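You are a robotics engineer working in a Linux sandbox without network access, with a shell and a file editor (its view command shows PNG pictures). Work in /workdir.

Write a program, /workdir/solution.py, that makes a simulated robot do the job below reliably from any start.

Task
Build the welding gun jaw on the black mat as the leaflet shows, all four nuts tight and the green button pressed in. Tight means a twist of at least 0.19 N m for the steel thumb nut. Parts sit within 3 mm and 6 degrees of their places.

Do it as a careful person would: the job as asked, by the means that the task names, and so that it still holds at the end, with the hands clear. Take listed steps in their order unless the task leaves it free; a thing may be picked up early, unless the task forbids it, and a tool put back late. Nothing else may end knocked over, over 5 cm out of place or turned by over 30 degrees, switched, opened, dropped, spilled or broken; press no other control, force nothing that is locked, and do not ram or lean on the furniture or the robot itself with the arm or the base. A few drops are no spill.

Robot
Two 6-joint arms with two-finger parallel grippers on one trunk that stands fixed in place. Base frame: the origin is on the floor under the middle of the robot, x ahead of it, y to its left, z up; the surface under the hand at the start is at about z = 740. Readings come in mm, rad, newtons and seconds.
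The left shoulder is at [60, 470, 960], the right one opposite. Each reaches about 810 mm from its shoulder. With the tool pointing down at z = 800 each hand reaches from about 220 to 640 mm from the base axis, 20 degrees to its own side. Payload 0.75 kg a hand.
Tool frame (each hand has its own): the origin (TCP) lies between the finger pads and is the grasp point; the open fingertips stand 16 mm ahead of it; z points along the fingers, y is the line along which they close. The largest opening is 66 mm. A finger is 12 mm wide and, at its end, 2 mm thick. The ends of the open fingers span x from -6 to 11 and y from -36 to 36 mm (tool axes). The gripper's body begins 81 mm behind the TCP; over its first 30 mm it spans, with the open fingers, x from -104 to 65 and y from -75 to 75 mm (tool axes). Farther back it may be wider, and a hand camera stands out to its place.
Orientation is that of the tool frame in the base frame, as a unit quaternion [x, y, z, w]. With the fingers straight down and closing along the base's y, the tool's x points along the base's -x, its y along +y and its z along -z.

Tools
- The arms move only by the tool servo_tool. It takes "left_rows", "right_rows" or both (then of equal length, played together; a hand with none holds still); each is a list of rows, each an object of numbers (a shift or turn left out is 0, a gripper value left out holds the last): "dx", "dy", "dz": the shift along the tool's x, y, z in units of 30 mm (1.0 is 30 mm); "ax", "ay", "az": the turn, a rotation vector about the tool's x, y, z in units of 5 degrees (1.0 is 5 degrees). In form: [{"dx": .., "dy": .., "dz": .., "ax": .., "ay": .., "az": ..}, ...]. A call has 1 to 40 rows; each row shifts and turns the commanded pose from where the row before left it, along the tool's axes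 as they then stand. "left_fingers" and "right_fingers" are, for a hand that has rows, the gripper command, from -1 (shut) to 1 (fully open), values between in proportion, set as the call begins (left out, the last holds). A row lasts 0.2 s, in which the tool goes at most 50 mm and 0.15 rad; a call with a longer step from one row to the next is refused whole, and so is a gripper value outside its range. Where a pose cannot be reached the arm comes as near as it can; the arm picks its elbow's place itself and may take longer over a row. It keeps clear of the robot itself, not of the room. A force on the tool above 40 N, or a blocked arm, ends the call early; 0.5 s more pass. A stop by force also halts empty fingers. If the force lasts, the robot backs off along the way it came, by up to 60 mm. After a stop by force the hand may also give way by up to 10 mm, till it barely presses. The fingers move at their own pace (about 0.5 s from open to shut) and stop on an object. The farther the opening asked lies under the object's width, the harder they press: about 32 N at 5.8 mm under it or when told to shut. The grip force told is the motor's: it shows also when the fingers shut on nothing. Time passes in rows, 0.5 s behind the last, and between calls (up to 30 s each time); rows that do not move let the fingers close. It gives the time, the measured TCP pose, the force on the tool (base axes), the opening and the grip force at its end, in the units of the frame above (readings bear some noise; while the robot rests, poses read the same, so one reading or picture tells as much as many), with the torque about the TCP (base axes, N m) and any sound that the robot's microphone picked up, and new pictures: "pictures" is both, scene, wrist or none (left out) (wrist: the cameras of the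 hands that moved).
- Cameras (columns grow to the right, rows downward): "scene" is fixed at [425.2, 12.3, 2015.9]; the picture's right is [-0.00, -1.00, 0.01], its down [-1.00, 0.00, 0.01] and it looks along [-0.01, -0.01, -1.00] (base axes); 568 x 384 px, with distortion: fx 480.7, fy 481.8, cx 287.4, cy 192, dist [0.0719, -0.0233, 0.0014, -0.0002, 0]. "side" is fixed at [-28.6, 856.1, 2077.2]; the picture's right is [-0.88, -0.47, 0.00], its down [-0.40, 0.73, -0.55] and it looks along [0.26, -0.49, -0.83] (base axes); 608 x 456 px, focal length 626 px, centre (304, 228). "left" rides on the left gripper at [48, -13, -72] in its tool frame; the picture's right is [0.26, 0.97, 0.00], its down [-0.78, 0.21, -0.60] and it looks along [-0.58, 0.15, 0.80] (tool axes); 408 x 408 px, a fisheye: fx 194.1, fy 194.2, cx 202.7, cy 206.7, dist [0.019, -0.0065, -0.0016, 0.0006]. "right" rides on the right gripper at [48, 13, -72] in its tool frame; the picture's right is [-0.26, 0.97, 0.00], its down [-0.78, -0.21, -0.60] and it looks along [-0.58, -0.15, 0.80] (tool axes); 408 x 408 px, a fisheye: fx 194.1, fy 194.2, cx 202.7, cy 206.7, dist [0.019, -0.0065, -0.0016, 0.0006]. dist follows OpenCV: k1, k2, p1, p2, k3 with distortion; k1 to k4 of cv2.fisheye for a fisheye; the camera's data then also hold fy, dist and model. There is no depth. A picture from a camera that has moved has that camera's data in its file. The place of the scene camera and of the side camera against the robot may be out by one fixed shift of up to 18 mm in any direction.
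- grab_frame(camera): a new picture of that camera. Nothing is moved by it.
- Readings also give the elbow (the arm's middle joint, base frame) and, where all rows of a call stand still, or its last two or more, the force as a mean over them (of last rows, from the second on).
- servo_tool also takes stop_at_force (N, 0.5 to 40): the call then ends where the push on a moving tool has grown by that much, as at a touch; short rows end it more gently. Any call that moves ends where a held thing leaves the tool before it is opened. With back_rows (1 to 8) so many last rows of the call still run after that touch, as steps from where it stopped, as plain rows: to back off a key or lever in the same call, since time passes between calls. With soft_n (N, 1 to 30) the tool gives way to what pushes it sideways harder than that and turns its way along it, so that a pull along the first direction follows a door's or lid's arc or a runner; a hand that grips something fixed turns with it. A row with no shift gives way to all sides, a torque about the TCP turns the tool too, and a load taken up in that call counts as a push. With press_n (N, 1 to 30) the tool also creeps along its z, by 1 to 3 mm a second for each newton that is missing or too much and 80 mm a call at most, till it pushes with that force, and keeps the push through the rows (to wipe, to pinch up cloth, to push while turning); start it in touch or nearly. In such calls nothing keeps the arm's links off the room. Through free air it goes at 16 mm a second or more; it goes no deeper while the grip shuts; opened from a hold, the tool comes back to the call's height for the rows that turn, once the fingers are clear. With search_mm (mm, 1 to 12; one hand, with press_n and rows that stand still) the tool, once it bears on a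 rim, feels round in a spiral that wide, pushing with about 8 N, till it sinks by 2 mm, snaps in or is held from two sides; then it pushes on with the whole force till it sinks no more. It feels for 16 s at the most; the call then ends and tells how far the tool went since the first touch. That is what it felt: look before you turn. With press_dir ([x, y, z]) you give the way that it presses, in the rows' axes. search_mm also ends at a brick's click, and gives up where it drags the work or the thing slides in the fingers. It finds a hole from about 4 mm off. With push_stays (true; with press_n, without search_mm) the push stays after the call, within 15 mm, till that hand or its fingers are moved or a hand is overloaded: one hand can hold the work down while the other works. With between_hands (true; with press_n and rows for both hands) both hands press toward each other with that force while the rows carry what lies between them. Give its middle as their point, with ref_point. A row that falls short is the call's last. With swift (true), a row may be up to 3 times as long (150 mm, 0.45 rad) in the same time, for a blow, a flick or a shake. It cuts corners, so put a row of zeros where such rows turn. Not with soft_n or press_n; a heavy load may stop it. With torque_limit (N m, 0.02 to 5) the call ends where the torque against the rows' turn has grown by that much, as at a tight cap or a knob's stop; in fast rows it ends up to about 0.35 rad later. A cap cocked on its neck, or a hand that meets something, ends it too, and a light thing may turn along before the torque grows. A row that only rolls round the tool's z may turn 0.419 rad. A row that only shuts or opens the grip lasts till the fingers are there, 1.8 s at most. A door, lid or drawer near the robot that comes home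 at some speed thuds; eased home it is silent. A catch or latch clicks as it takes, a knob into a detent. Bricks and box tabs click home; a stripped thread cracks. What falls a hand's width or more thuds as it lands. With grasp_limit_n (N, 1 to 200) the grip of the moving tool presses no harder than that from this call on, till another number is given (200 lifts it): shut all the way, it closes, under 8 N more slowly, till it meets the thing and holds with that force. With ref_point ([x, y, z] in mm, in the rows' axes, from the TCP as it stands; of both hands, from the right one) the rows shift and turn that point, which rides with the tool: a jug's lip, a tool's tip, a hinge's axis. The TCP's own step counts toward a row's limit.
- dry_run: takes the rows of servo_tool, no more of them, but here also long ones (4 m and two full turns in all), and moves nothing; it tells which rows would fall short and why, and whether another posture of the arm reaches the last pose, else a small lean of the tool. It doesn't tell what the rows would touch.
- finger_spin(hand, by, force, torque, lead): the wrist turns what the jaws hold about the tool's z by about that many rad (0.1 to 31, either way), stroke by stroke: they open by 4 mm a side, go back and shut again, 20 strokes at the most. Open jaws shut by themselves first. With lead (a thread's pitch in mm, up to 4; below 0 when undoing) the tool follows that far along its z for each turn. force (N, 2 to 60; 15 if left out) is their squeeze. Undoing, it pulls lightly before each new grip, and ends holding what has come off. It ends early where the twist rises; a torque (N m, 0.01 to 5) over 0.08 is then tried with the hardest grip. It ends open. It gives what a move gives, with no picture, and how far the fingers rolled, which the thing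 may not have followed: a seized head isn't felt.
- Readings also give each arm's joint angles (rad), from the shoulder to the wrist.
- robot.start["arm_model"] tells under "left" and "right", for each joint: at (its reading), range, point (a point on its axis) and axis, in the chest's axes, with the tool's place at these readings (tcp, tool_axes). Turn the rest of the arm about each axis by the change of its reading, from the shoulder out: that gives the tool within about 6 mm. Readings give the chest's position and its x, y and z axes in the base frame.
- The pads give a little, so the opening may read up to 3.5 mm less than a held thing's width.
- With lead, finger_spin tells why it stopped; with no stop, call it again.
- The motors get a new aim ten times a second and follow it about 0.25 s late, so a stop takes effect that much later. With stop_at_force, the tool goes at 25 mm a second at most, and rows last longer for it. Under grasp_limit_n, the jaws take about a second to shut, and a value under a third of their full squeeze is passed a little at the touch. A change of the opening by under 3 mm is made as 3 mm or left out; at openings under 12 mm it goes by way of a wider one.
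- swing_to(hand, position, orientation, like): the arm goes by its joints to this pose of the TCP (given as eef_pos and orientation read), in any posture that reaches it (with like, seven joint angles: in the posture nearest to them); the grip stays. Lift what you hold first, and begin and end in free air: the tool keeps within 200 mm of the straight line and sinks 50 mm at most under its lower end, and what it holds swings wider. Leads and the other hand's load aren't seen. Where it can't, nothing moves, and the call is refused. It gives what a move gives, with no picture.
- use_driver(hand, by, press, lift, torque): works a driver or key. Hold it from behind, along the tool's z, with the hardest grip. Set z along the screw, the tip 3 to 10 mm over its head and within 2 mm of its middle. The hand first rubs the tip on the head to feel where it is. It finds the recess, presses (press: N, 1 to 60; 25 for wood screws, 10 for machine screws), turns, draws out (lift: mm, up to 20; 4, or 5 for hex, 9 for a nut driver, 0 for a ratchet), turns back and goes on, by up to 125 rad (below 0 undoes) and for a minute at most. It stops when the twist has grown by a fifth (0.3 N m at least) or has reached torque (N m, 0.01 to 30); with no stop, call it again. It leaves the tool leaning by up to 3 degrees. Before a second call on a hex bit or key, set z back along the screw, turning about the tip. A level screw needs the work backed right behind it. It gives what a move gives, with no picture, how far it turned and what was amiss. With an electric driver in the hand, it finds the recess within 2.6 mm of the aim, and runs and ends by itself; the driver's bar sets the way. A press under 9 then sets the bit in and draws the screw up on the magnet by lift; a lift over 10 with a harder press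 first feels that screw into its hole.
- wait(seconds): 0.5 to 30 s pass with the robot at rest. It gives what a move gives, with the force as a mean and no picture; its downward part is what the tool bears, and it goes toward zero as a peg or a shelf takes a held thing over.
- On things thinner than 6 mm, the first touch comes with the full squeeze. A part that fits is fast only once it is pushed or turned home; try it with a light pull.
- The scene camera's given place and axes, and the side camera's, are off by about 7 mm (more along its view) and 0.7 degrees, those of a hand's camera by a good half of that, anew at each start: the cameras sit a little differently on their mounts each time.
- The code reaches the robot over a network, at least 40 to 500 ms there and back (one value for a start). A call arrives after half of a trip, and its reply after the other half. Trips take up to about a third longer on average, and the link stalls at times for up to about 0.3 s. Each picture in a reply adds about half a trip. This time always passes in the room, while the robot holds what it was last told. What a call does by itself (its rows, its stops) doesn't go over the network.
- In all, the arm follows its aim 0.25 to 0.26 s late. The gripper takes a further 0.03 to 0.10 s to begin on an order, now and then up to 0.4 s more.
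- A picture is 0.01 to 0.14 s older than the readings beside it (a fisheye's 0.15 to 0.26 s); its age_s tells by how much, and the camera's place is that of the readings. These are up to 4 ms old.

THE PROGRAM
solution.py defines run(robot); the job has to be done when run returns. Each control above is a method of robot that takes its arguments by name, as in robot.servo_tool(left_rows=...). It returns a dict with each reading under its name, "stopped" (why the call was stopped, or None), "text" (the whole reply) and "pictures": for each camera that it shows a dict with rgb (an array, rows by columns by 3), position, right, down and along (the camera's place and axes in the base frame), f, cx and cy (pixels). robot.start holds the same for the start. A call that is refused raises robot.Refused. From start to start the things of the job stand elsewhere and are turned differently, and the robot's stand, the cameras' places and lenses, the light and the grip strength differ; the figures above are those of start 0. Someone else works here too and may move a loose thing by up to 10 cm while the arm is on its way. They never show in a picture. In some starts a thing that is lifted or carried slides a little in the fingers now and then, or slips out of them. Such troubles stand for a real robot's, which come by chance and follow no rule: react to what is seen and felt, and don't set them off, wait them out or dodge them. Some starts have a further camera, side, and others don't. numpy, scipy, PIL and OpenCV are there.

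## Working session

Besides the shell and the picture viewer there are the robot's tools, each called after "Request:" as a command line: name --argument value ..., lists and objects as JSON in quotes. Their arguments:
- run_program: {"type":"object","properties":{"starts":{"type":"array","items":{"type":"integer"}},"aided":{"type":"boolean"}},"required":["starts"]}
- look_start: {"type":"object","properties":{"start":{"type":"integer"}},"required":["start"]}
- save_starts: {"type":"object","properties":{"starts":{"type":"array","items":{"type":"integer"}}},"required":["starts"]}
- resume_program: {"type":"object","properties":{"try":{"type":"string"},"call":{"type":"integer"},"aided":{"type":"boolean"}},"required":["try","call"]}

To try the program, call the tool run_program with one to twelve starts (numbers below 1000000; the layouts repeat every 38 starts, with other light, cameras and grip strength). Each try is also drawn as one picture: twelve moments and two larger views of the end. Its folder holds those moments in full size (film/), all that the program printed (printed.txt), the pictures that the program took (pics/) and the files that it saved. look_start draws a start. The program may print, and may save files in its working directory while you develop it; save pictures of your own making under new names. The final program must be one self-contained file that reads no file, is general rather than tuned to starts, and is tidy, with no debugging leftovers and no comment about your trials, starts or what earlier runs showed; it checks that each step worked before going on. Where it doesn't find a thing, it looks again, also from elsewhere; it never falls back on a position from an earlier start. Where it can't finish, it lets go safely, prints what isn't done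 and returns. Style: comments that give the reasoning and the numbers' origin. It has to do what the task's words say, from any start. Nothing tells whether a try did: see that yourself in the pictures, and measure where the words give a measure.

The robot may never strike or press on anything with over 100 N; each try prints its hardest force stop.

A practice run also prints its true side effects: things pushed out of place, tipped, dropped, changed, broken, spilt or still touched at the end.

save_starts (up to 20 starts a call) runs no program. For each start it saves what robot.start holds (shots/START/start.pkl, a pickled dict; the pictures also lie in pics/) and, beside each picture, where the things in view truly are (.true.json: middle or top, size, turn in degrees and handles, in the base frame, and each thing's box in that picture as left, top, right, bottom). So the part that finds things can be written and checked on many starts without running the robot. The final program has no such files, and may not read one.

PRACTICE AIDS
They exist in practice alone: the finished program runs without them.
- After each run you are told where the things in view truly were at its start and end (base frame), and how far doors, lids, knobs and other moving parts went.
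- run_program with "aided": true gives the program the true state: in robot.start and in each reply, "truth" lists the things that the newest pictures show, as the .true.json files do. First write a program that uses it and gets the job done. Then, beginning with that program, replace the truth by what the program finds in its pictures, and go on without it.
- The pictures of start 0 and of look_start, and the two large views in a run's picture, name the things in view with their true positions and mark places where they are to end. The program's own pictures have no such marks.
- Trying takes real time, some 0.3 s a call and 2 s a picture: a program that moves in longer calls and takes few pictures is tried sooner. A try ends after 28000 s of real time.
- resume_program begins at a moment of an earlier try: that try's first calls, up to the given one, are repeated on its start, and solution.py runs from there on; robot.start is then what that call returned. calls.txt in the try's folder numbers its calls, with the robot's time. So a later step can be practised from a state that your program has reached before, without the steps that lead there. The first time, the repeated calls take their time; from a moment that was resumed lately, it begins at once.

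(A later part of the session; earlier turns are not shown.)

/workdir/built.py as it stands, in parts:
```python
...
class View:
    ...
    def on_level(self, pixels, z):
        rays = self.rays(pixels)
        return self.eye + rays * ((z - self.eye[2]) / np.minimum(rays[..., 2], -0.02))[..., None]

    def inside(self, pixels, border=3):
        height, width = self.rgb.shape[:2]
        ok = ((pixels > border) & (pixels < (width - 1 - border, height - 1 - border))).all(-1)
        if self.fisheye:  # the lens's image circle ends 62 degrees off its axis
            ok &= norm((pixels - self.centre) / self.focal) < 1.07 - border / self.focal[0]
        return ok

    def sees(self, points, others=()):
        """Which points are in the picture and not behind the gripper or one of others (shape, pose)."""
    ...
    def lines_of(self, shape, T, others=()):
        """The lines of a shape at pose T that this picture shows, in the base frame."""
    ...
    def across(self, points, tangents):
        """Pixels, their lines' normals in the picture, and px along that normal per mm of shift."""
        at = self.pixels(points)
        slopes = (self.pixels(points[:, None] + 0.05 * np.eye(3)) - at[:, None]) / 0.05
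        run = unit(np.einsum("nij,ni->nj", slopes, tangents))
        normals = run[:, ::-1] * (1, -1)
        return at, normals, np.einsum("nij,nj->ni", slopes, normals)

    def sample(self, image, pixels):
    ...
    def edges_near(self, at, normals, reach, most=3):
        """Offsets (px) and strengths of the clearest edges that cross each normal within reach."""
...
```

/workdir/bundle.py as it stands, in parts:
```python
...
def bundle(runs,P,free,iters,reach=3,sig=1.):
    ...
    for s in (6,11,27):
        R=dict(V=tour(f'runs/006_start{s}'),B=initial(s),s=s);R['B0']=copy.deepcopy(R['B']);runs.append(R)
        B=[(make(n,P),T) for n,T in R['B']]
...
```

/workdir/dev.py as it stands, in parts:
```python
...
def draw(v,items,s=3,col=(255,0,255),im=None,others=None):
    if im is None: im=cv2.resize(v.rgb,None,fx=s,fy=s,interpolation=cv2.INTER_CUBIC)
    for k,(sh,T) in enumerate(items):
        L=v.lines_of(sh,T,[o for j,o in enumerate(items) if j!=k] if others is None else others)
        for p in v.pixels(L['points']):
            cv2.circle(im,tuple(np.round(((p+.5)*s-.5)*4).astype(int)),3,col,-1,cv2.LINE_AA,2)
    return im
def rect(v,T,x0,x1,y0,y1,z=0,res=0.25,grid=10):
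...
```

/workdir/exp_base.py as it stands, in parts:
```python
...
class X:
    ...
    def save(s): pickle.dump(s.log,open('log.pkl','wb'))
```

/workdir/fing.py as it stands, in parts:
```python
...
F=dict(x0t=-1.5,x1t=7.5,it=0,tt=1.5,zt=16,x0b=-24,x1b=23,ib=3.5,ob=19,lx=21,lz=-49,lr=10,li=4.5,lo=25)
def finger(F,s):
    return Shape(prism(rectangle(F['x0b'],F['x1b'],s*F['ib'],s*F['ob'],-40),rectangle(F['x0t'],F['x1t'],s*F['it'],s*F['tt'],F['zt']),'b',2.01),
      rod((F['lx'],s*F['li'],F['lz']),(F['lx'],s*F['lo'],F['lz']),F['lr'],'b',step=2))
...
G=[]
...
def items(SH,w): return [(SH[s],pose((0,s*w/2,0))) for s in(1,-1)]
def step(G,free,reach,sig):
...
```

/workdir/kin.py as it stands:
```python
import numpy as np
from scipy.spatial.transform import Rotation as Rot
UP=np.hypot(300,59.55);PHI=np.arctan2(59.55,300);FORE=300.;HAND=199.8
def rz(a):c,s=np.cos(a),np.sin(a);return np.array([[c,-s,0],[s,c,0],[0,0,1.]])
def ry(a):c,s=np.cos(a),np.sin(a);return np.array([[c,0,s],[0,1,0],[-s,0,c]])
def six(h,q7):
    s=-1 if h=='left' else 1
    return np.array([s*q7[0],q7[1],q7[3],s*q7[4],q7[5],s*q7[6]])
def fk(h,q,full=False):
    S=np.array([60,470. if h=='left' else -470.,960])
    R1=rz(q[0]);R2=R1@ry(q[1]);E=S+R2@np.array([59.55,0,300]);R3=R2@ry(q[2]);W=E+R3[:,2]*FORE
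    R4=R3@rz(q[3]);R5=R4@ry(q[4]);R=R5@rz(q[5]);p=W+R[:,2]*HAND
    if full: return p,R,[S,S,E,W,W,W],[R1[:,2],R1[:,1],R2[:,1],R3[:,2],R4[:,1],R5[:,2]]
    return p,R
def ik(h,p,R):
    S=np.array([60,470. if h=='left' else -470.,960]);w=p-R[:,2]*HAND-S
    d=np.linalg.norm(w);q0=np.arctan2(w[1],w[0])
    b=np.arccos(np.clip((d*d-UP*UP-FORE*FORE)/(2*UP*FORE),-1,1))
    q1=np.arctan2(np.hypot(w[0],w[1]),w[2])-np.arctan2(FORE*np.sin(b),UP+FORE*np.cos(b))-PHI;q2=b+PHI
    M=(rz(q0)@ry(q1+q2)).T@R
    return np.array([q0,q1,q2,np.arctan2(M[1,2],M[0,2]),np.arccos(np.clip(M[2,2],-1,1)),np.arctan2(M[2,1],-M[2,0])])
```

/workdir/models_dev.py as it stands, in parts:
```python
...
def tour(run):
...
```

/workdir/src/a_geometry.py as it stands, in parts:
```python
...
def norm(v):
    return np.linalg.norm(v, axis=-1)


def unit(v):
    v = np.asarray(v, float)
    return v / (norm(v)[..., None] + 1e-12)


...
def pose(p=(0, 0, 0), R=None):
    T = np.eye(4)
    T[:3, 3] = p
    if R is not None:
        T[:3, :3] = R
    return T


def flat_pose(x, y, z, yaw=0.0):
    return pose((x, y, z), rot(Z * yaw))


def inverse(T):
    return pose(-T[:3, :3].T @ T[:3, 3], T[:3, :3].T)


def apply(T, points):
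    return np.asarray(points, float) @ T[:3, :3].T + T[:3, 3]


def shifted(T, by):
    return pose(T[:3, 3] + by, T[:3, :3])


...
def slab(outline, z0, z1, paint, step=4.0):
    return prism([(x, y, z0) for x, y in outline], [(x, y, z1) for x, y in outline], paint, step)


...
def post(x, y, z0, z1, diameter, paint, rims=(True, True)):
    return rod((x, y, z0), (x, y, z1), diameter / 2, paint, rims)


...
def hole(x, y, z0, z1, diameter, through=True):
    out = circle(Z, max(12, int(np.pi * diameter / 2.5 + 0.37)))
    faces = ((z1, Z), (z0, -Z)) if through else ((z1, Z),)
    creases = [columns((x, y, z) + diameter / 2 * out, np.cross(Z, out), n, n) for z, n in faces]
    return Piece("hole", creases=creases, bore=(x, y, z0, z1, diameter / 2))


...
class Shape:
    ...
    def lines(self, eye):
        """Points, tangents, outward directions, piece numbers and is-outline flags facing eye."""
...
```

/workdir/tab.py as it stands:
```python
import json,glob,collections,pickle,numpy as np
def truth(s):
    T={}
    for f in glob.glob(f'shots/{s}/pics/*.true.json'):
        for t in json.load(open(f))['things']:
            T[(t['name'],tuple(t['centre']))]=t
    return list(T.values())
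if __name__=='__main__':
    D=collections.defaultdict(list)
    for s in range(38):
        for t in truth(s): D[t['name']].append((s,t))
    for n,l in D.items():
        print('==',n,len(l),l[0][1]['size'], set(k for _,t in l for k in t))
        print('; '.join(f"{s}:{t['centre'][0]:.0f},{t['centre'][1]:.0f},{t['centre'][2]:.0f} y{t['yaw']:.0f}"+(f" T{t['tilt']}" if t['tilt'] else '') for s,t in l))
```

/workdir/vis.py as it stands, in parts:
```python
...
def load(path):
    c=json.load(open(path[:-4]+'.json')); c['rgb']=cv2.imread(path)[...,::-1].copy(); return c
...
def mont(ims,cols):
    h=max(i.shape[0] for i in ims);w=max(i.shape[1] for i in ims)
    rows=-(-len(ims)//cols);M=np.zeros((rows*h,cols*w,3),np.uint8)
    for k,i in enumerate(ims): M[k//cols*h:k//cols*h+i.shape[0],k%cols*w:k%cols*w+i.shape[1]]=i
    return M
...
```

View /workdir/v/a.png

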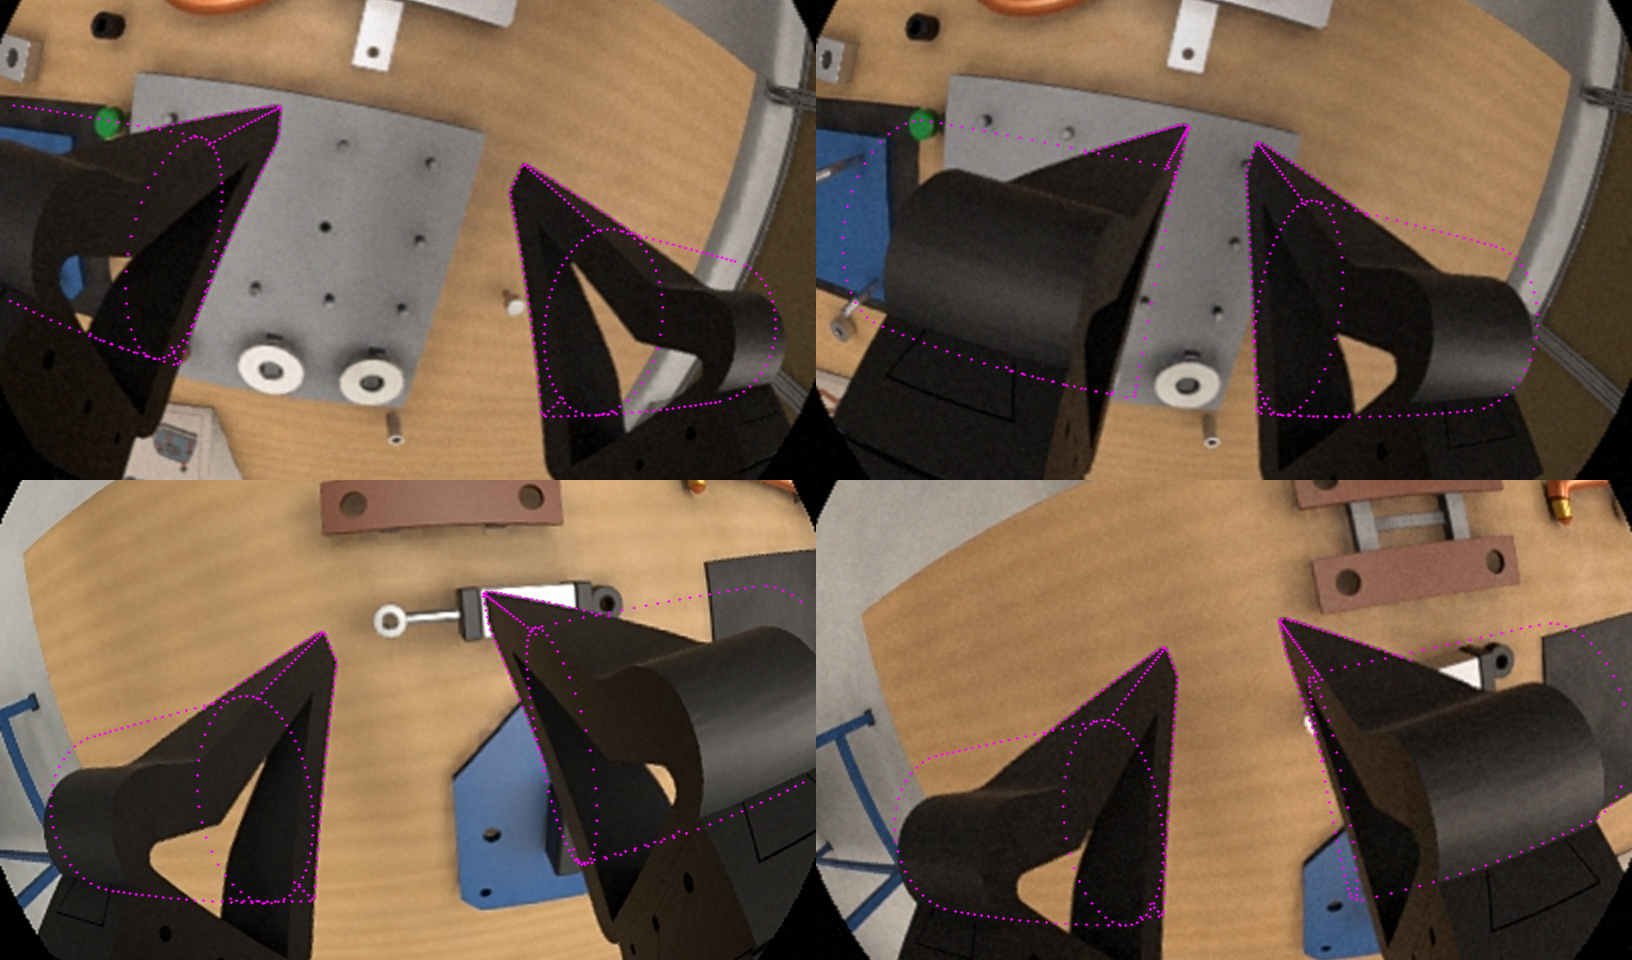

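```bash
cd /workdir; cat > t8.py <<'E'
from fing import *
import fing
F2,Ts=pickle.load(open('fing.pkl','rb'))
F.update(F2)
for g,T in zip(G,Ts):
    for v in g: v.T=T
print(np.array([g[0].told[:3,3] for g in G[:16]]).T)
# silhouette-based search of the lobe
V=[v for g in G[:4] for v in g]
from scipy.optimize import minimize
def sc(p):
    lx,lz,lr,lo=p;t=0
    for v in V:
        for s in(1,-1):
            sh=rod((lx,s*(v.w/2+lo-10),lz),(lx,s*(v.w/2+lo),lz),lr,'b',step=1.2);S=Shape(sh);L=S.lines(v.eye)
            k=L['outline']&(L['outward'][:,2]>0)&(L['outward'][:,0]>0)&(L['outward'][:,1]*s>-.1)&(s*L['points'][:,1]>v.w/2+lo-4)
            P=L['points'][k];at,n,g=v.across(P,L['tangents'][k]);n*=np.sign((g*L['outward'][k]).sum(1))[:,None]
            ok=v.inside(at)
            if ok.any(): t+=np.clip(v.sample(v.tones[...,0],at+W*n)-v.sample(v.tones[...,0],at-W*n),-30,30)[ok].mean()
    return -t
best=[]
W=6
for lx in (16,20,24):
  for lz in(-48,-52,-56):
    for lo in (24,28): best.append((sc((lx,lz,9,lo)),(lx,lz,9,lo)))
p=min(best)[1];print(sorted(best)[:3])
for W in (6,3,1.5): p=minimize(sc,p,method='Nelder-Mead',options=dict(maxfev=70,initial_simplex=np.vstack([p,p+np.eye(4)*W/4]))).x;print(p)
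F.update(lx=p[0],lz=p[1],lr=p[2],lo=p[3],li=6)
for re,sg in ((5,1.5),)*4+((3,.7),)*3: step(G,[k for k in F if k!='li'],re,sg)
print({k:round(v,2) for k,v in F.items()})
D=np.array([gap(g[0].told,g[0].T) for g in G]);D[:,3:]/=DEG;print(D[:4],D.mean(0),D.std(0),abs(D).max(0))
SH={s:finger(F,s) for s in(1,-1)}
vis.save('a',vis.mont([draw(v,items(SH,v.w),2)[200:680] for v in (G[2][0],G[2][4],G[3][2],G[1][3])],2))
pickle.dump((F,[g[0].T for g in G]),open('fing2.pkl','wb'))
E
python3 t8.py
```

```text
left [[0.2564, -0.7757, -0.5766, 48.3645], [0.9666, 0.2057, 0.1532, -12.8592], [-0.0002, -0.5966, 0.8025, -71.9797], [0.0, 0.0, 0.0, 1.0]] [0.   0.   0.   0.53]
right [[-0.2557, -0.7756, -0.5771, 48.3486], [0.9667, -0.2053, -0.1525, 12.8694], [-0.0002, -0.5969, 0.8023, -71.3596], [0.0, 0.0, 0.0, 1.0]] [0.   0.   0.   0.39]
[[ 48.42  48.46  48.99  48.19  48.79  48.44  48.9   48.89  48.52  48.7   48.65  48.27  47.98  47.67  48.9   48.85]
 [-13.65  12.74 -12.86  12.83 -12.06  13.43 -13.58  12.75 -13.36  12.79 -12.48  13.35 -12.12  12.98 -13.02  12.82]
 [-71.86 -71.54 -72.03 -71.68 -72.14 -71.22 -71.95 -71.44 -72.09 -71.64 -71.44 -70.68 -72.12 -71.55 -72.32 -71.72]]
[(np.float32(-1261.6577), (20, -52, 9, 24)), (np.float32(-1078.7703), (20, -48, 9, 24)), (np.float32(-1054.7892), (16, -48, 9, 28))]
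[ 19.27 -49.73   9.14  23.79]
[ 19.25 -49.2    8.91  24.37]
[ 18.72 -48.68   9.    25.01]
0.17535149306058884 0.15468613430857658 0.14980069547891617 0.14776355400681496 0.14332164824008942 0.14379381388425827 0.14407412707805634 {'x0t': -1.48, 'x1t': 8.28, 'it': 0.02, 'tt': 1.94, 'zt': 17.84, 'x0b': -22.1, 'x1b': 19.81, 'ib': 5.63, 'ob': 26.83, 'lx': np.float64(16.67), 'lz': np.float64(-48.45), 'lr': np.float64(10.71), 'li': 6, 'lo': np.float64(25.74)}
[[-2.7   3.78 -2.08 -0.07  0.01  0.12]
 [ 4.16 -0.09  1.38  0.11 -0.09  0.53]
 [ 0.15  1.21 -1.06 -0.38 -0.13 -0.05]
 [-0.53 -1.35  0.27 -0.08 -0.21  0.08]] [ 0.   -0.08  0.   -0.03  0.    0.02] [2.86 1.91 3.71 0.13 0.13 0.17] [6.4  4.18 9.06 0.38 0.28 0.53]
```

View /workdir/v/a.png

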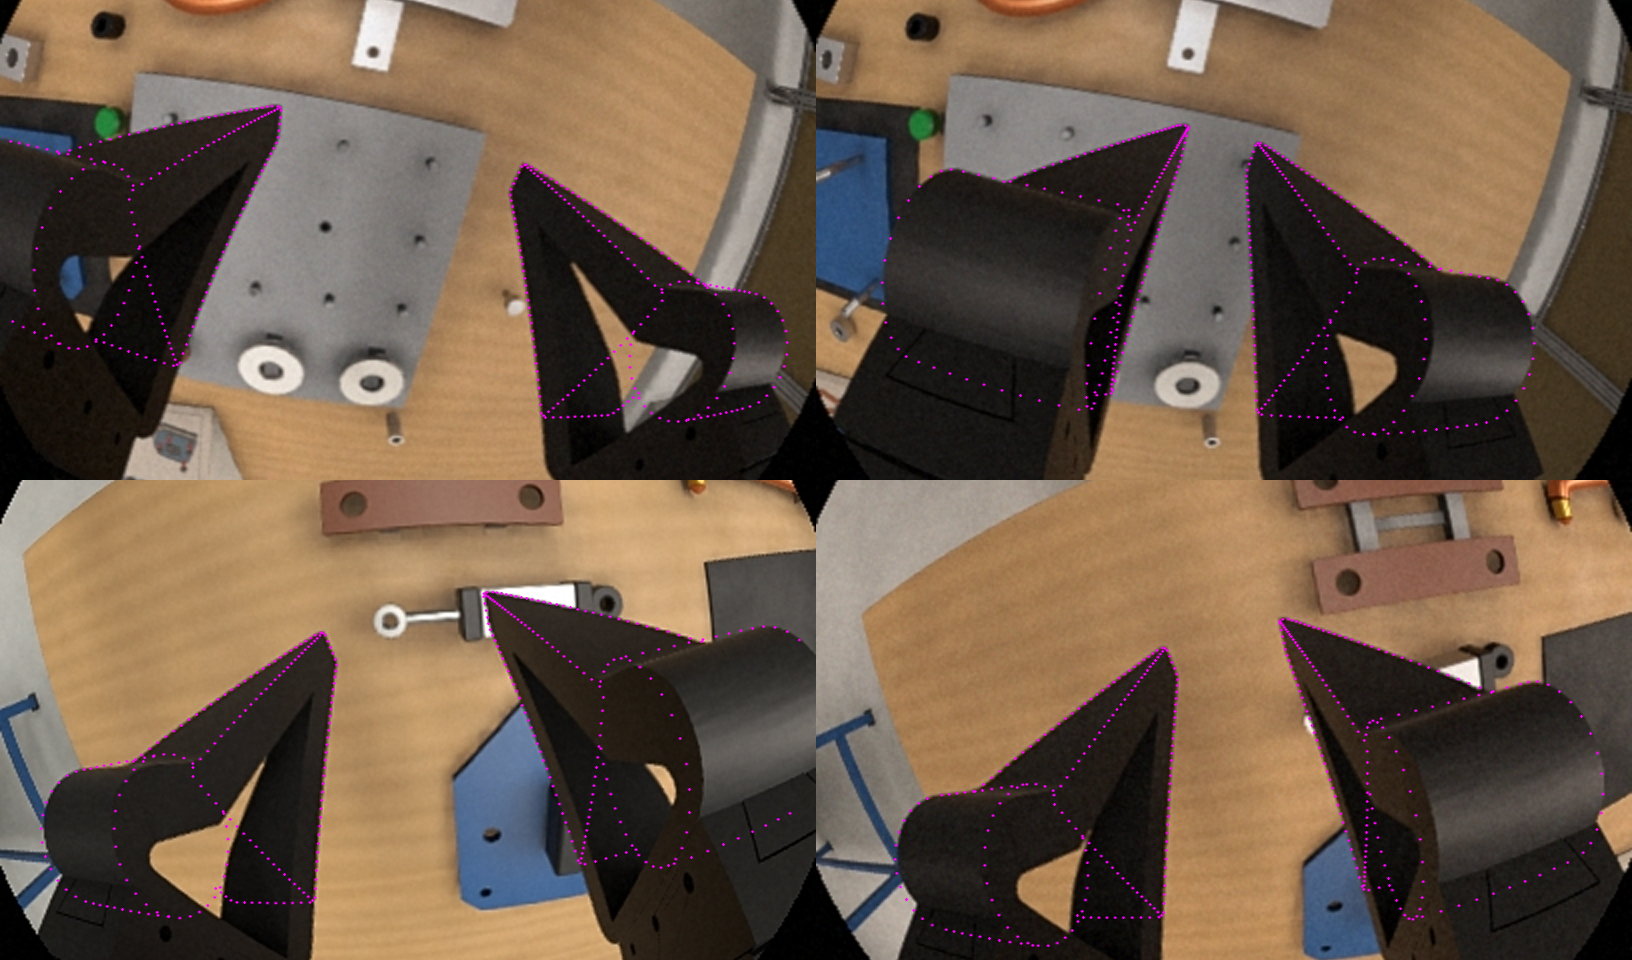

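```bash
cd /workdir
cat > t8.py <<'E'
from bundle import *
import tab
P,runs=pickle.load(open('bundle.pkl','rb'))
def crop(v,c,size=26,res=.2):
    d=unit(c-v.eye);u=unit(np.cross(d,Z));w=np.cross(u,d)
    return rect(v,pose(c,np.c_[u,w,-d]),-size,size,-size,size,0,res,0)
ims=[]
for R in runs[1:]:
    for t in tab.truth(R['s']):
        if not any(k in t['name'] for k in('pin','button','bush','spacer')): continue
        c=np.array(t['centre'],float)
        V=sorted([v for v in R['V'] if v.sees(c[None])[0]],key=lambda v:norm(v.eye-c))
        for v in V[:2]: ims.append(crop(v,c))
R=runs[1]
for i,uv in ((14,(201,17)),(14,(201,185)),(11,(117,64)),(5,(342,146)),(17,(77,191)),(18,(51,135))):
    v=R['V'][i];ims.append(crop(v,v.on_level(np.array(uv,float),750)));print(v.on_level(np.array(uv,float),750))
v=R['V'][11]
for k in (3,4,5,6):
    ims.append(crop(v,R['B'][k][1][:3,3],34,.26))
vis.save('a',vis.mont(ims,7))
E
python3 t8.py
```

```text
[310.53 360.36 750.  ]
[427.12 350.41 750.  ]
[580.49 232.72 750.  ]
[584.54 238.65 750.  ]
[443.46 -32.96 750.  ]
[379.08  -8.19 750.  ]
```

View /workdir/v/a.png

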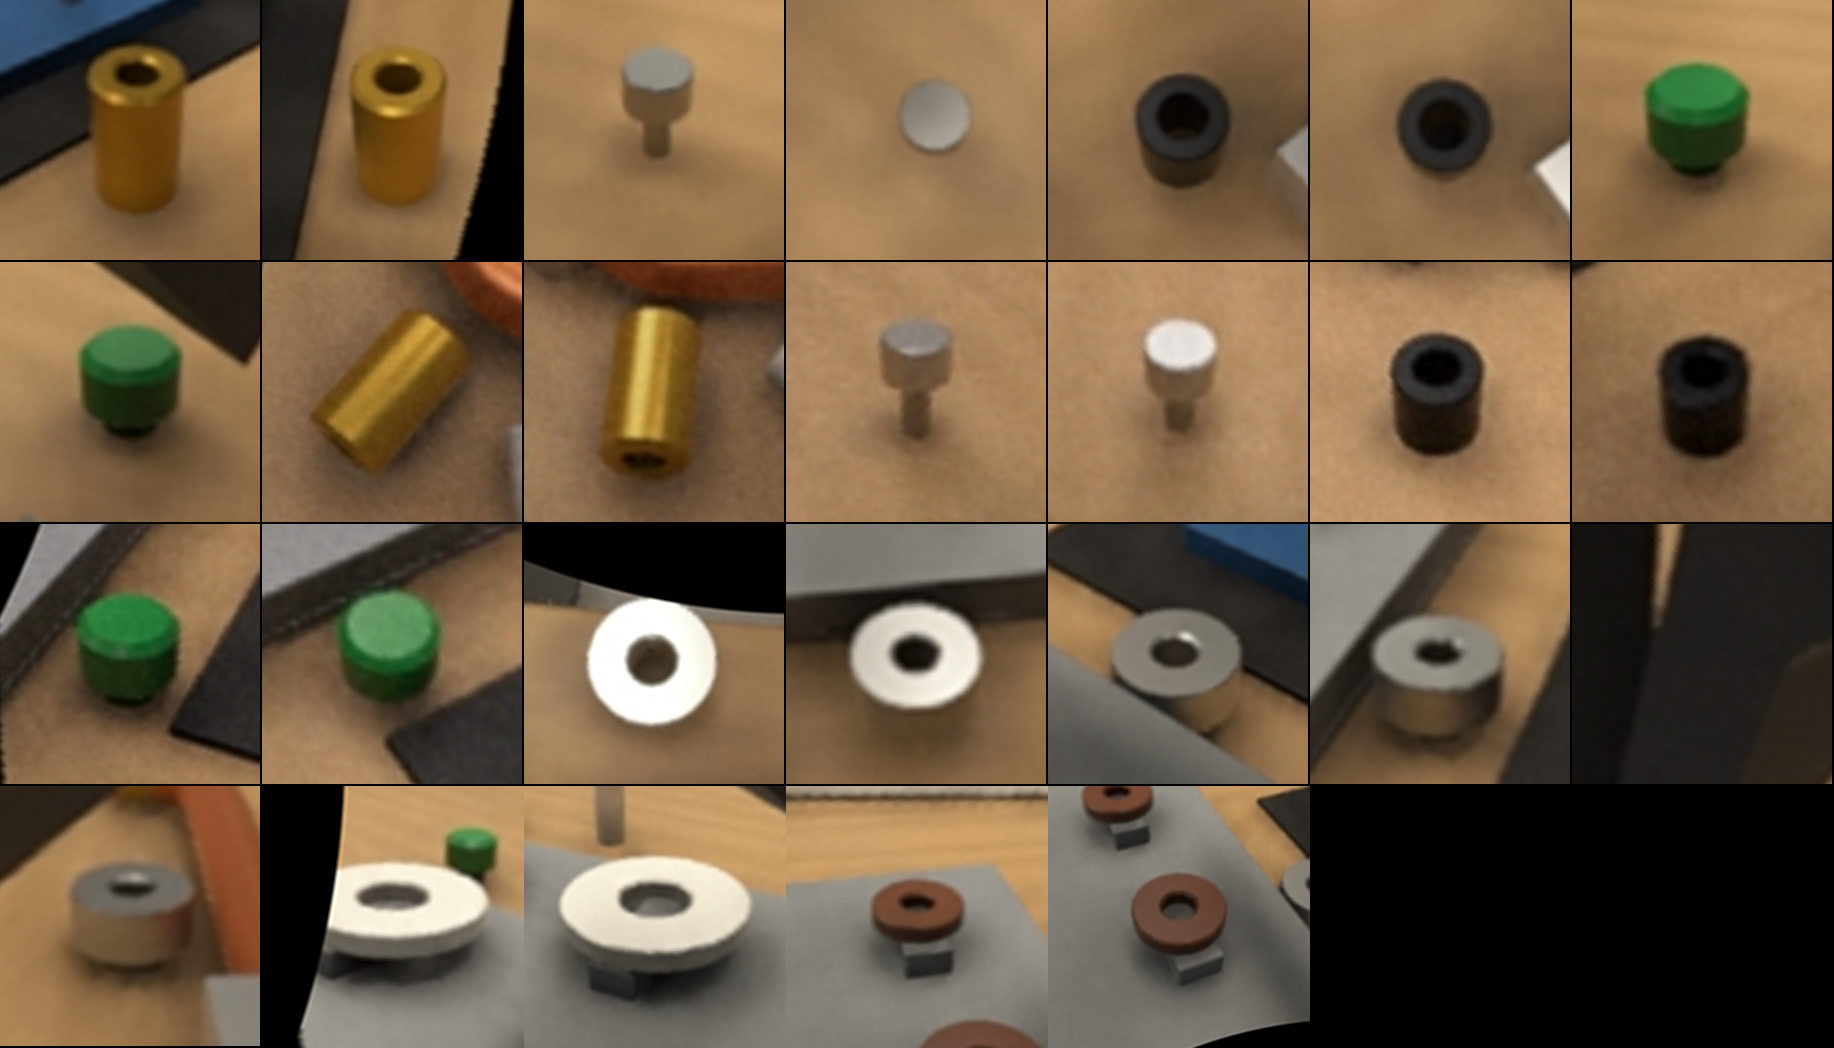

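```bash
cd /workdir; cat > t8.py <<'E'
from bundle import *
ims=[]
for s,idx in ((6,(0,7,13,19)),(26,(0,7,13,17))):
    V=tour(f'runs/006_start{s}')
    for i in idx:
        im=V[i].rgb[:270].copy();cv2.putText(im,f'{s} {i}',(5,15),0,.5,(255,255,0));ims.append(im)
vis.save('a',vis.mont(ims,4))
E
python3 t8.py
```

```text
(no output)
```

View /workdir/v/a.png

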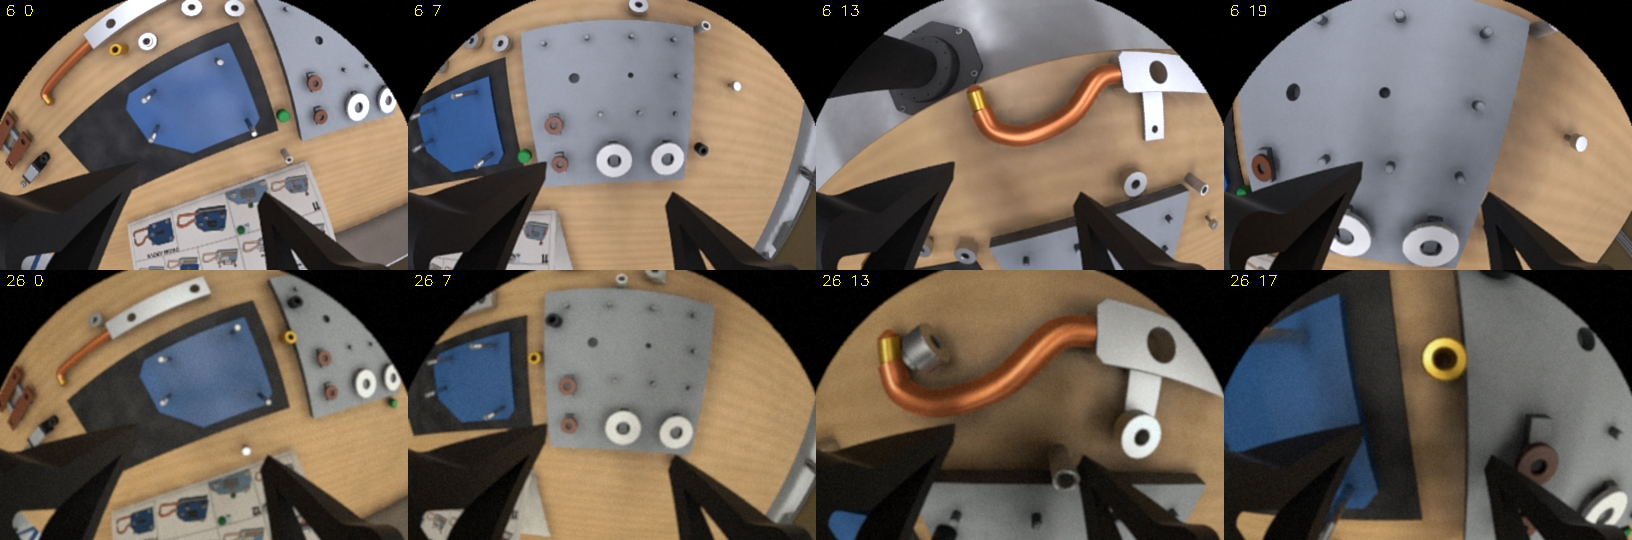

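```bash
cd /workdir; cat > t8.py <<'E'
from bundle import *
P,runs=pickle.load(open('bundle.pkl','rb'))
R=runs[1];V=R['V'];B={}
for n,T in R['B']: B[n]=T
ims=[rect(V[13],B['hooked'],-90,170,-30,80,9,.33),rect(V[31],B['straight'],-30,290,-40,70,9,.35),
 rect(V[35],B['cyl'],-20,145,-35,35,28,.2),rect(V[38],B['cyl']@pose((0,0,0),np.c_[X,Z,-Y]),-20,145,-20,50,0,.2),
 rect(V[43],B['strip'],-90,90,-80,80,0,.4),rect(V[46],B['strip'],-90,90,-80,80,0,.4),rect(V[42],B['top']@pose((0,48,0),np.c_[X,Z,-Y]),-30,150,-30,70,0,.3)]
print([ (k,apply(inverse(B[n]),V[k].eye)) for k,n in((38,'cyl'),(42,'top'),(46,'strip'))],[T[:3,3] for n,T in R['B'] if n=='strip'])
vis.save('a',np.vstack([vis.mont(ims[:4],2),np.pad(np.hstack([np.pad(i,((0,400-i.shape[0]),(0,0),(0,0))) for i in ims[4:]]),((0,0),(0,2*915-450*2-600),(0,0)))]))
for s in range(0,38,4):
    r=pickle.load(open(f'shots/{s}/start.pkl','rb'));print(r['chest position'],r['chest axes'][0],r['left_eef_pos'],r['right_eef_pos'])
E
python3 t8.py
```

```text
[(38, array([106.7 , -98.05, 106.31])), (42, array([166.79,  85.66,  97.14])), (46, array([ 71.39, -84.98, 102.59]))] [array([ 346.65, -221.01,  752.  ]), array([ 404.75, -223.85,  752.  ])]
[0.0, -0.1, 959.9] [1.0, -0.0002, 0.0] [347.9, 691.7, 1021.4] [379.5, -175.9, 982.2]
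[0.1, -0.0, 959.8] [1.0, -0.0002, 0.0] [321.9, 148.4, 1059.2] [332.2, -121.8, 1035.2]
[-0.0, 0.1, 959.9] [1.0, -0.0002, 0.0] [362.2, 208.4, 1008.4] [340.0, -98.7, 973.8]
[0.1, -0.0, 959.9] [1.0, 0.0, 0.0] [423.4, 290.9, 1004.0] [268.1, -110.9, 1069.7]
[0.1, 0.2, 960.0] [1.0, 0.0, 0.0] [408.5, 357.1, 1046.5] [353.7, -15.8, 981.1]
[0.2, -0.1, 960.1] [1.0, -0.0002, 0.0] [368.5, 197.9, 1007.4] [324.4, -142.2, 1062.7]
[-0.0, -0.1, 960.1] [1.0, -0.0002, 0.0] [332.9, 121.7, 1055.5] [344.3, -238.0, 993.9]
[-0.0, 0.1, 959.9] [1.0, -0.0002, 0.0] [388.3, 155.3, 979.5] [338.5, -103.0, 999.7]
[0.1, -0.1, 960.1] [1.0, 0.0, 0.0] [391.9, 305.8, 1045.8] [342.5, -88.9, 974.1]
[-0.1, -0.0, 959.9] [1.0, -0.0002, 0.0] [352.9, 22.7, 991.5] [434.1, -390.7, 1033.3]
```

View /workdir/v/a.png

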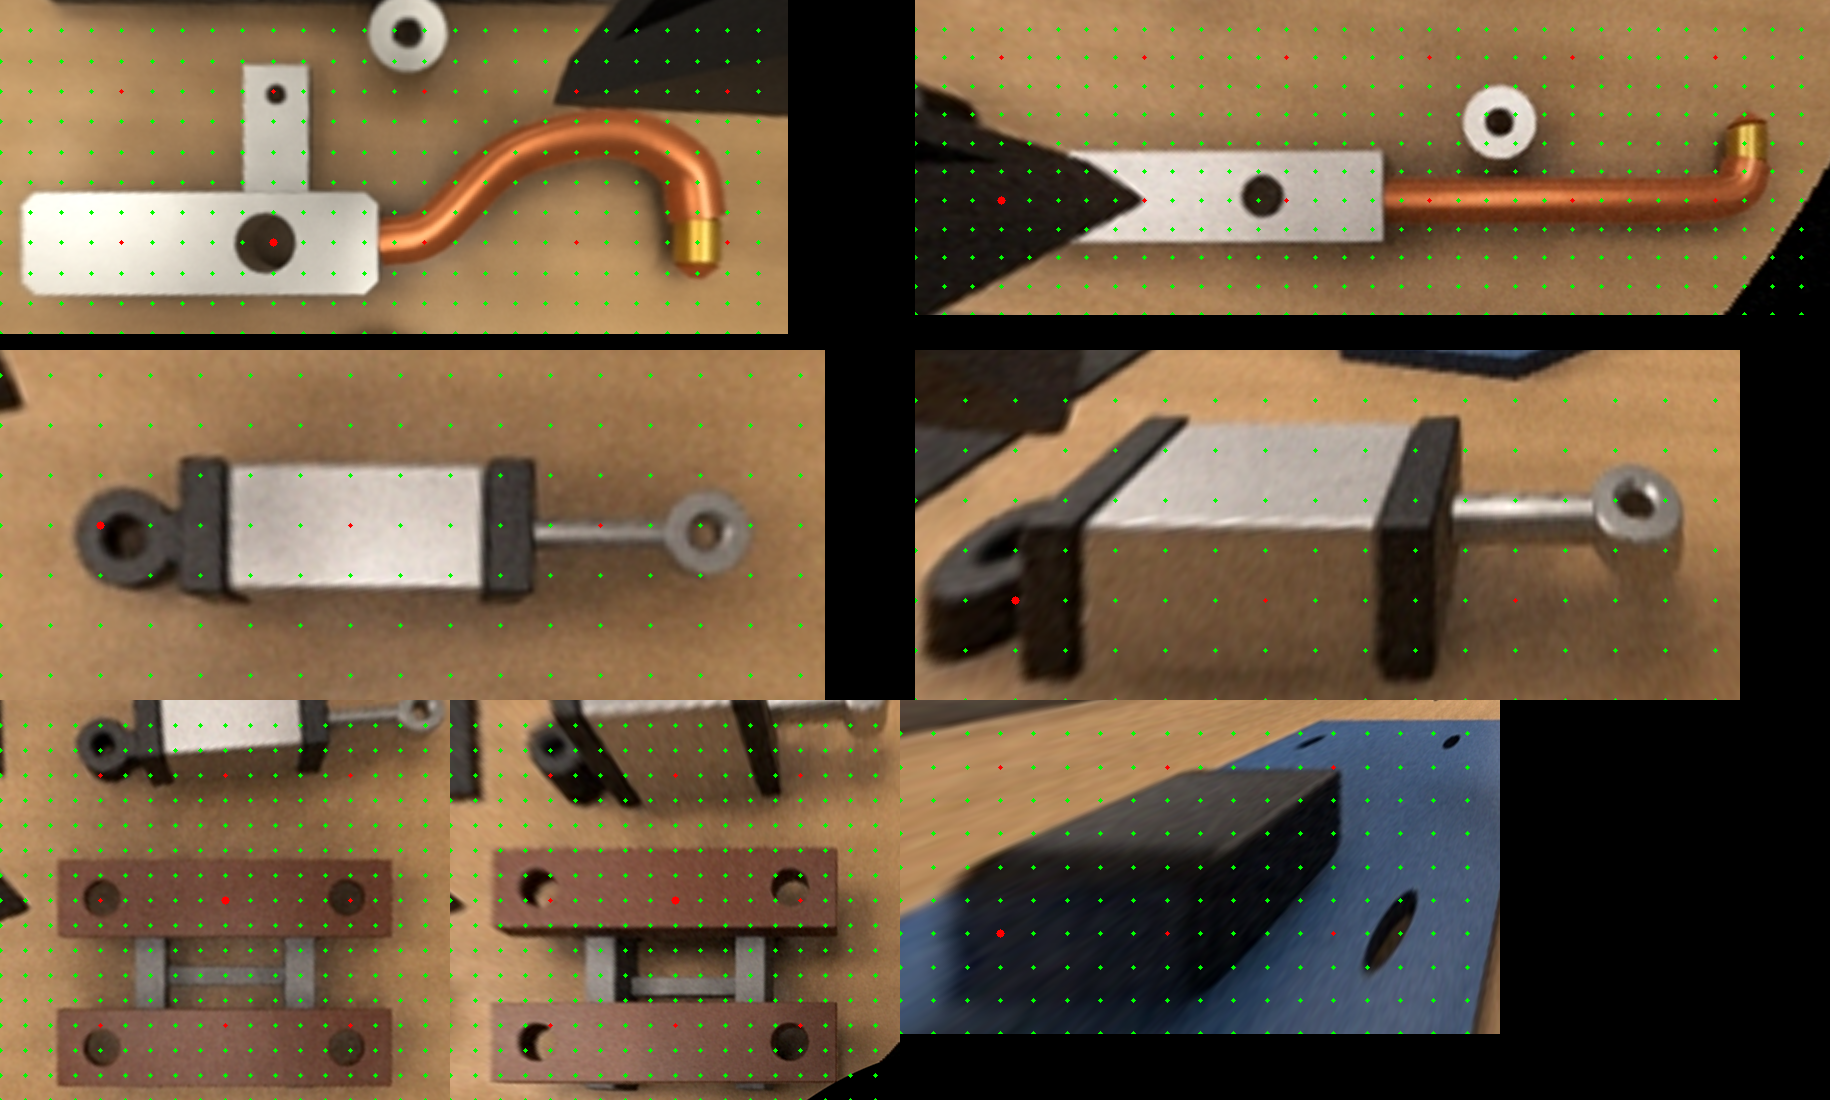

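```bash
cd /workdir; cat > t8.py <<'E'
from bundle import *
import bundle as bu, models_dev as md, tab
P,runs=pickle.load(open('bundle.pkl','rb'))
P['hooked'].update(hx=0,hy=50,hd=6.6,c=4);P['cyl'].update(e0=0,e1=12,r0=14,r1=24,rd=16,rhd=7,ed=22,s=124,az=14)
P.update(nut=dict(d=24,z0=4,z1=16,cd=16,hd=9.5),pin=dict(sd=5.6,z0=14,z1=23,d=14),button=dict(sd=12,z0=7,z1=17,d=20),bush=dict(d=18,h=30,hd=9),spacer=dict(d=18,h=18,hd=9),sleeve=dict(d=13,h=30,hd=9))
old=md.make
def make(n,P):
    p=P[n]
    if n=='nut': return Shape(post(0,0,0,p['z0'],p['cd'],'s',(True,False)),post(0,0,p['z0'],p['z1'],p['d'],'s'),hole(0,0,0,p['z1'],p['hd']))
    if n in('pin','button'): return Shape(post(0,0,0,p['z0'],p['sd'],'s',(True,False)),post(0,0,p['z0'],p['z1'],p['d'],'s'))
    if n in('bush','spacer','sleeve'): return Shape(post(0,0,0,p['h'],p['d'],'s'),hole(0,0,0,p['h'],p['hd']))
    if n=='hooked':
        a,b,w,c=p['x0'],p['x1'],p['w']/2,p['c']
        return Shape(slab([(a+c,-w),(b-c,-w),(b,c-w),(b,w-c),(b-c,w),(a+c,w),(a,w-c),(a,c-w)],0,p['h'],'alu'),hole(0,0,0,p['h'],p['d']),box(p['lx0'],p['lx1'],p['w']/2-1,p['ly'],0,p['lz'],'alu'),hole(p['hx'],p['hy'],0,p['lz'],p['hd']))
    if n=='cyl':
        w,b=p['w']/2,p['b']/2
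        return Shape(box(p['x0'],p['x1'],-w,w,0,2*w,'black',3),box(p['x1'],p['x2'],-b,b,w-b,w+b,'alu',3),box(p['x2'],p['x3'],-w,w,0,2*w,'black',3),post(0,0,p['e0'],p['e1'],p['ed'],'black'),hole(0,0,p['e0'],p['e1'],p['hd']),post(p['s'],0,p['r0'],p['r1'],p['rd'],'steel'),hole(p['s'],0,p['r0'],p['r1'],p['rhd']),rod((p['x3'],0,p['az']),(p['s']-p['rd']/2,0,p['az']),p['rr'],'steel',(False,False)))
    return old(n,P)
bu.make=make
for R in runs:
    n0=len(R['B'])
    for t in tab.truth(R['s']):
        for k in('pin','button','bush','spacer','sleeve'):
            if k in t['name'] and not t['tilt']: R['B'].append([k,flat_pose(*t['centre'][:2],740)])
    if R['s']==11:
        for xy in((312,360),(429,350),(582,236),(379,-8)): R['B'].append(['nut',flat_pose(*xy,740)])
    for o in R['B'][n0:]:
        sh=make(o[0],P);best=[]
        V=sorted([v for v in R['V'] if v.sees(o[1][None,:3,3]+5*Z)[0]],key=lambda v:norm(v.eye-o[1][:3,3]))[:4]
        D=np.array([(a,b,0) for a in np.arange(-8,8.1,.5) for b in np.arange(-8,8.1,.5)]);sc=0
        for v in V:
            L=v.lines_of(sh,o[1]);at,n,g=v.across(L['points'],L['tangents']);off,st=v.edges_near(at,n,20,8)
            sc=sc+(np.minimum(st/15,1)*np.exp(-.5*((D@g.T)[:,:,None]-off)**2)).max(2).sum(1)
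        o[1]=shifted(o[1],D[np.argmax(sc)])
    R['B0']=copy.deepcopy(R['B'])
bundle(runs,P,['hooked','cyl','nut','pin','button','top'],3,5,2)
bundle(runs,P,list(P),4,3,1)
sd=bundle(runs,P,list(P),3,3,.6)
for n in P: print(n,' '.join(f'{k}={v:.1f}'+('?' if sd[n,k]>.5 else '') for k,v in P[n].items()))
pickle.dump((P,runs),open('bundle2.pkl','wb'))
R=runs[1];B=[(make(n,P),T) for n,T in R['B']]
vis.save('a',vis.mont([draw(R['V'][i],B,3)[30:630,300:1100] for i in (14,38,37,41)],2))
E
time python3 t8.py
```

```text
0 med 0.247080372646451
1 med 0.24911456875270233
2 med 0.25222776969894767
0 med 0.24554911139421165
1 med 0.2287755012512207
2 med 0.22514418698847294
3 med 0.2243801038712263
0 med 0.22181342728435993
1 med 0.21751956641674042
2 med 0.2152169905602932
base x0=-25.1 y0=-16.7 x1=148.7 y1=119.8 c1=17.9 c2=52.8 c3=15.0 t=7.9 bx=95.8 px=120.9 py=50.4 cx=-5.0 cy=100.8 h=62.4 d=7.3
mat w=352.8 l=181.6 t=0.7
tray w=221.1 l=230.9 h=17.6 h1x=-25.0 h2x=45.4 hy=-38.6 h1d=6.8 h2d=12.8 r1y=12.1 r1x=-85.6 r1s=50.5 r2x=-86.8 r3y=-90.7 r3x=-80.5 r3s=53.4 ph=5.5 pd=6.3
wwash d=18.4
bwash d=9.0
strip s=95.0 d=14.3
straight x0=-17.5 x1=135.8 w=30.0 h=17.2 s=95.7 d=13.8 r=7.8 xe=265.0? ye=30.0?
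hooked x0=-75.5? x1=35.1 w=31.8 h=17.6 d=18.6 lx0=-11.0 lx1=11.0 ly=60.2 lz=5.5 hx=-0.0 hy=50.3 hd=6.3 c=4.0
cyl x0=16.4 x1=26.4 x2=77.5 x3=88.0 w=26.9 b=24.6 ed=21.9 eh=0.2? hd=9.9 s=125.4 rd=17.1 rh=12.3? rhd=8.9 rr=2.9 e0=0.2 e1=11.1 r0=19.7 r1=20.1 az=14.9
top t=7.3 d=8.5 bx=50.3 by=95.6 bd=12.2 hx0=31.6 hx1=87.1 hy0=39.1 hy1=57.6 hh=38.2
nut d=24.5 z0=4.6 z1=15.4 cd=17.0? hd=9.0
pin sd=5.6 z0=13.9? z1=22.5 d=13.6
button sd=11.2 z0=6.6 z1=16.5 d=19.6
bush d=17.4 h=29.1 hd=8.4
spacer d=17.3 h=17.4 hd=9.0
sleeve d=12.6 h=29.5 hd=7.0
real	0m44.247s
user	0m43.828s
sys	0m0.948s
```

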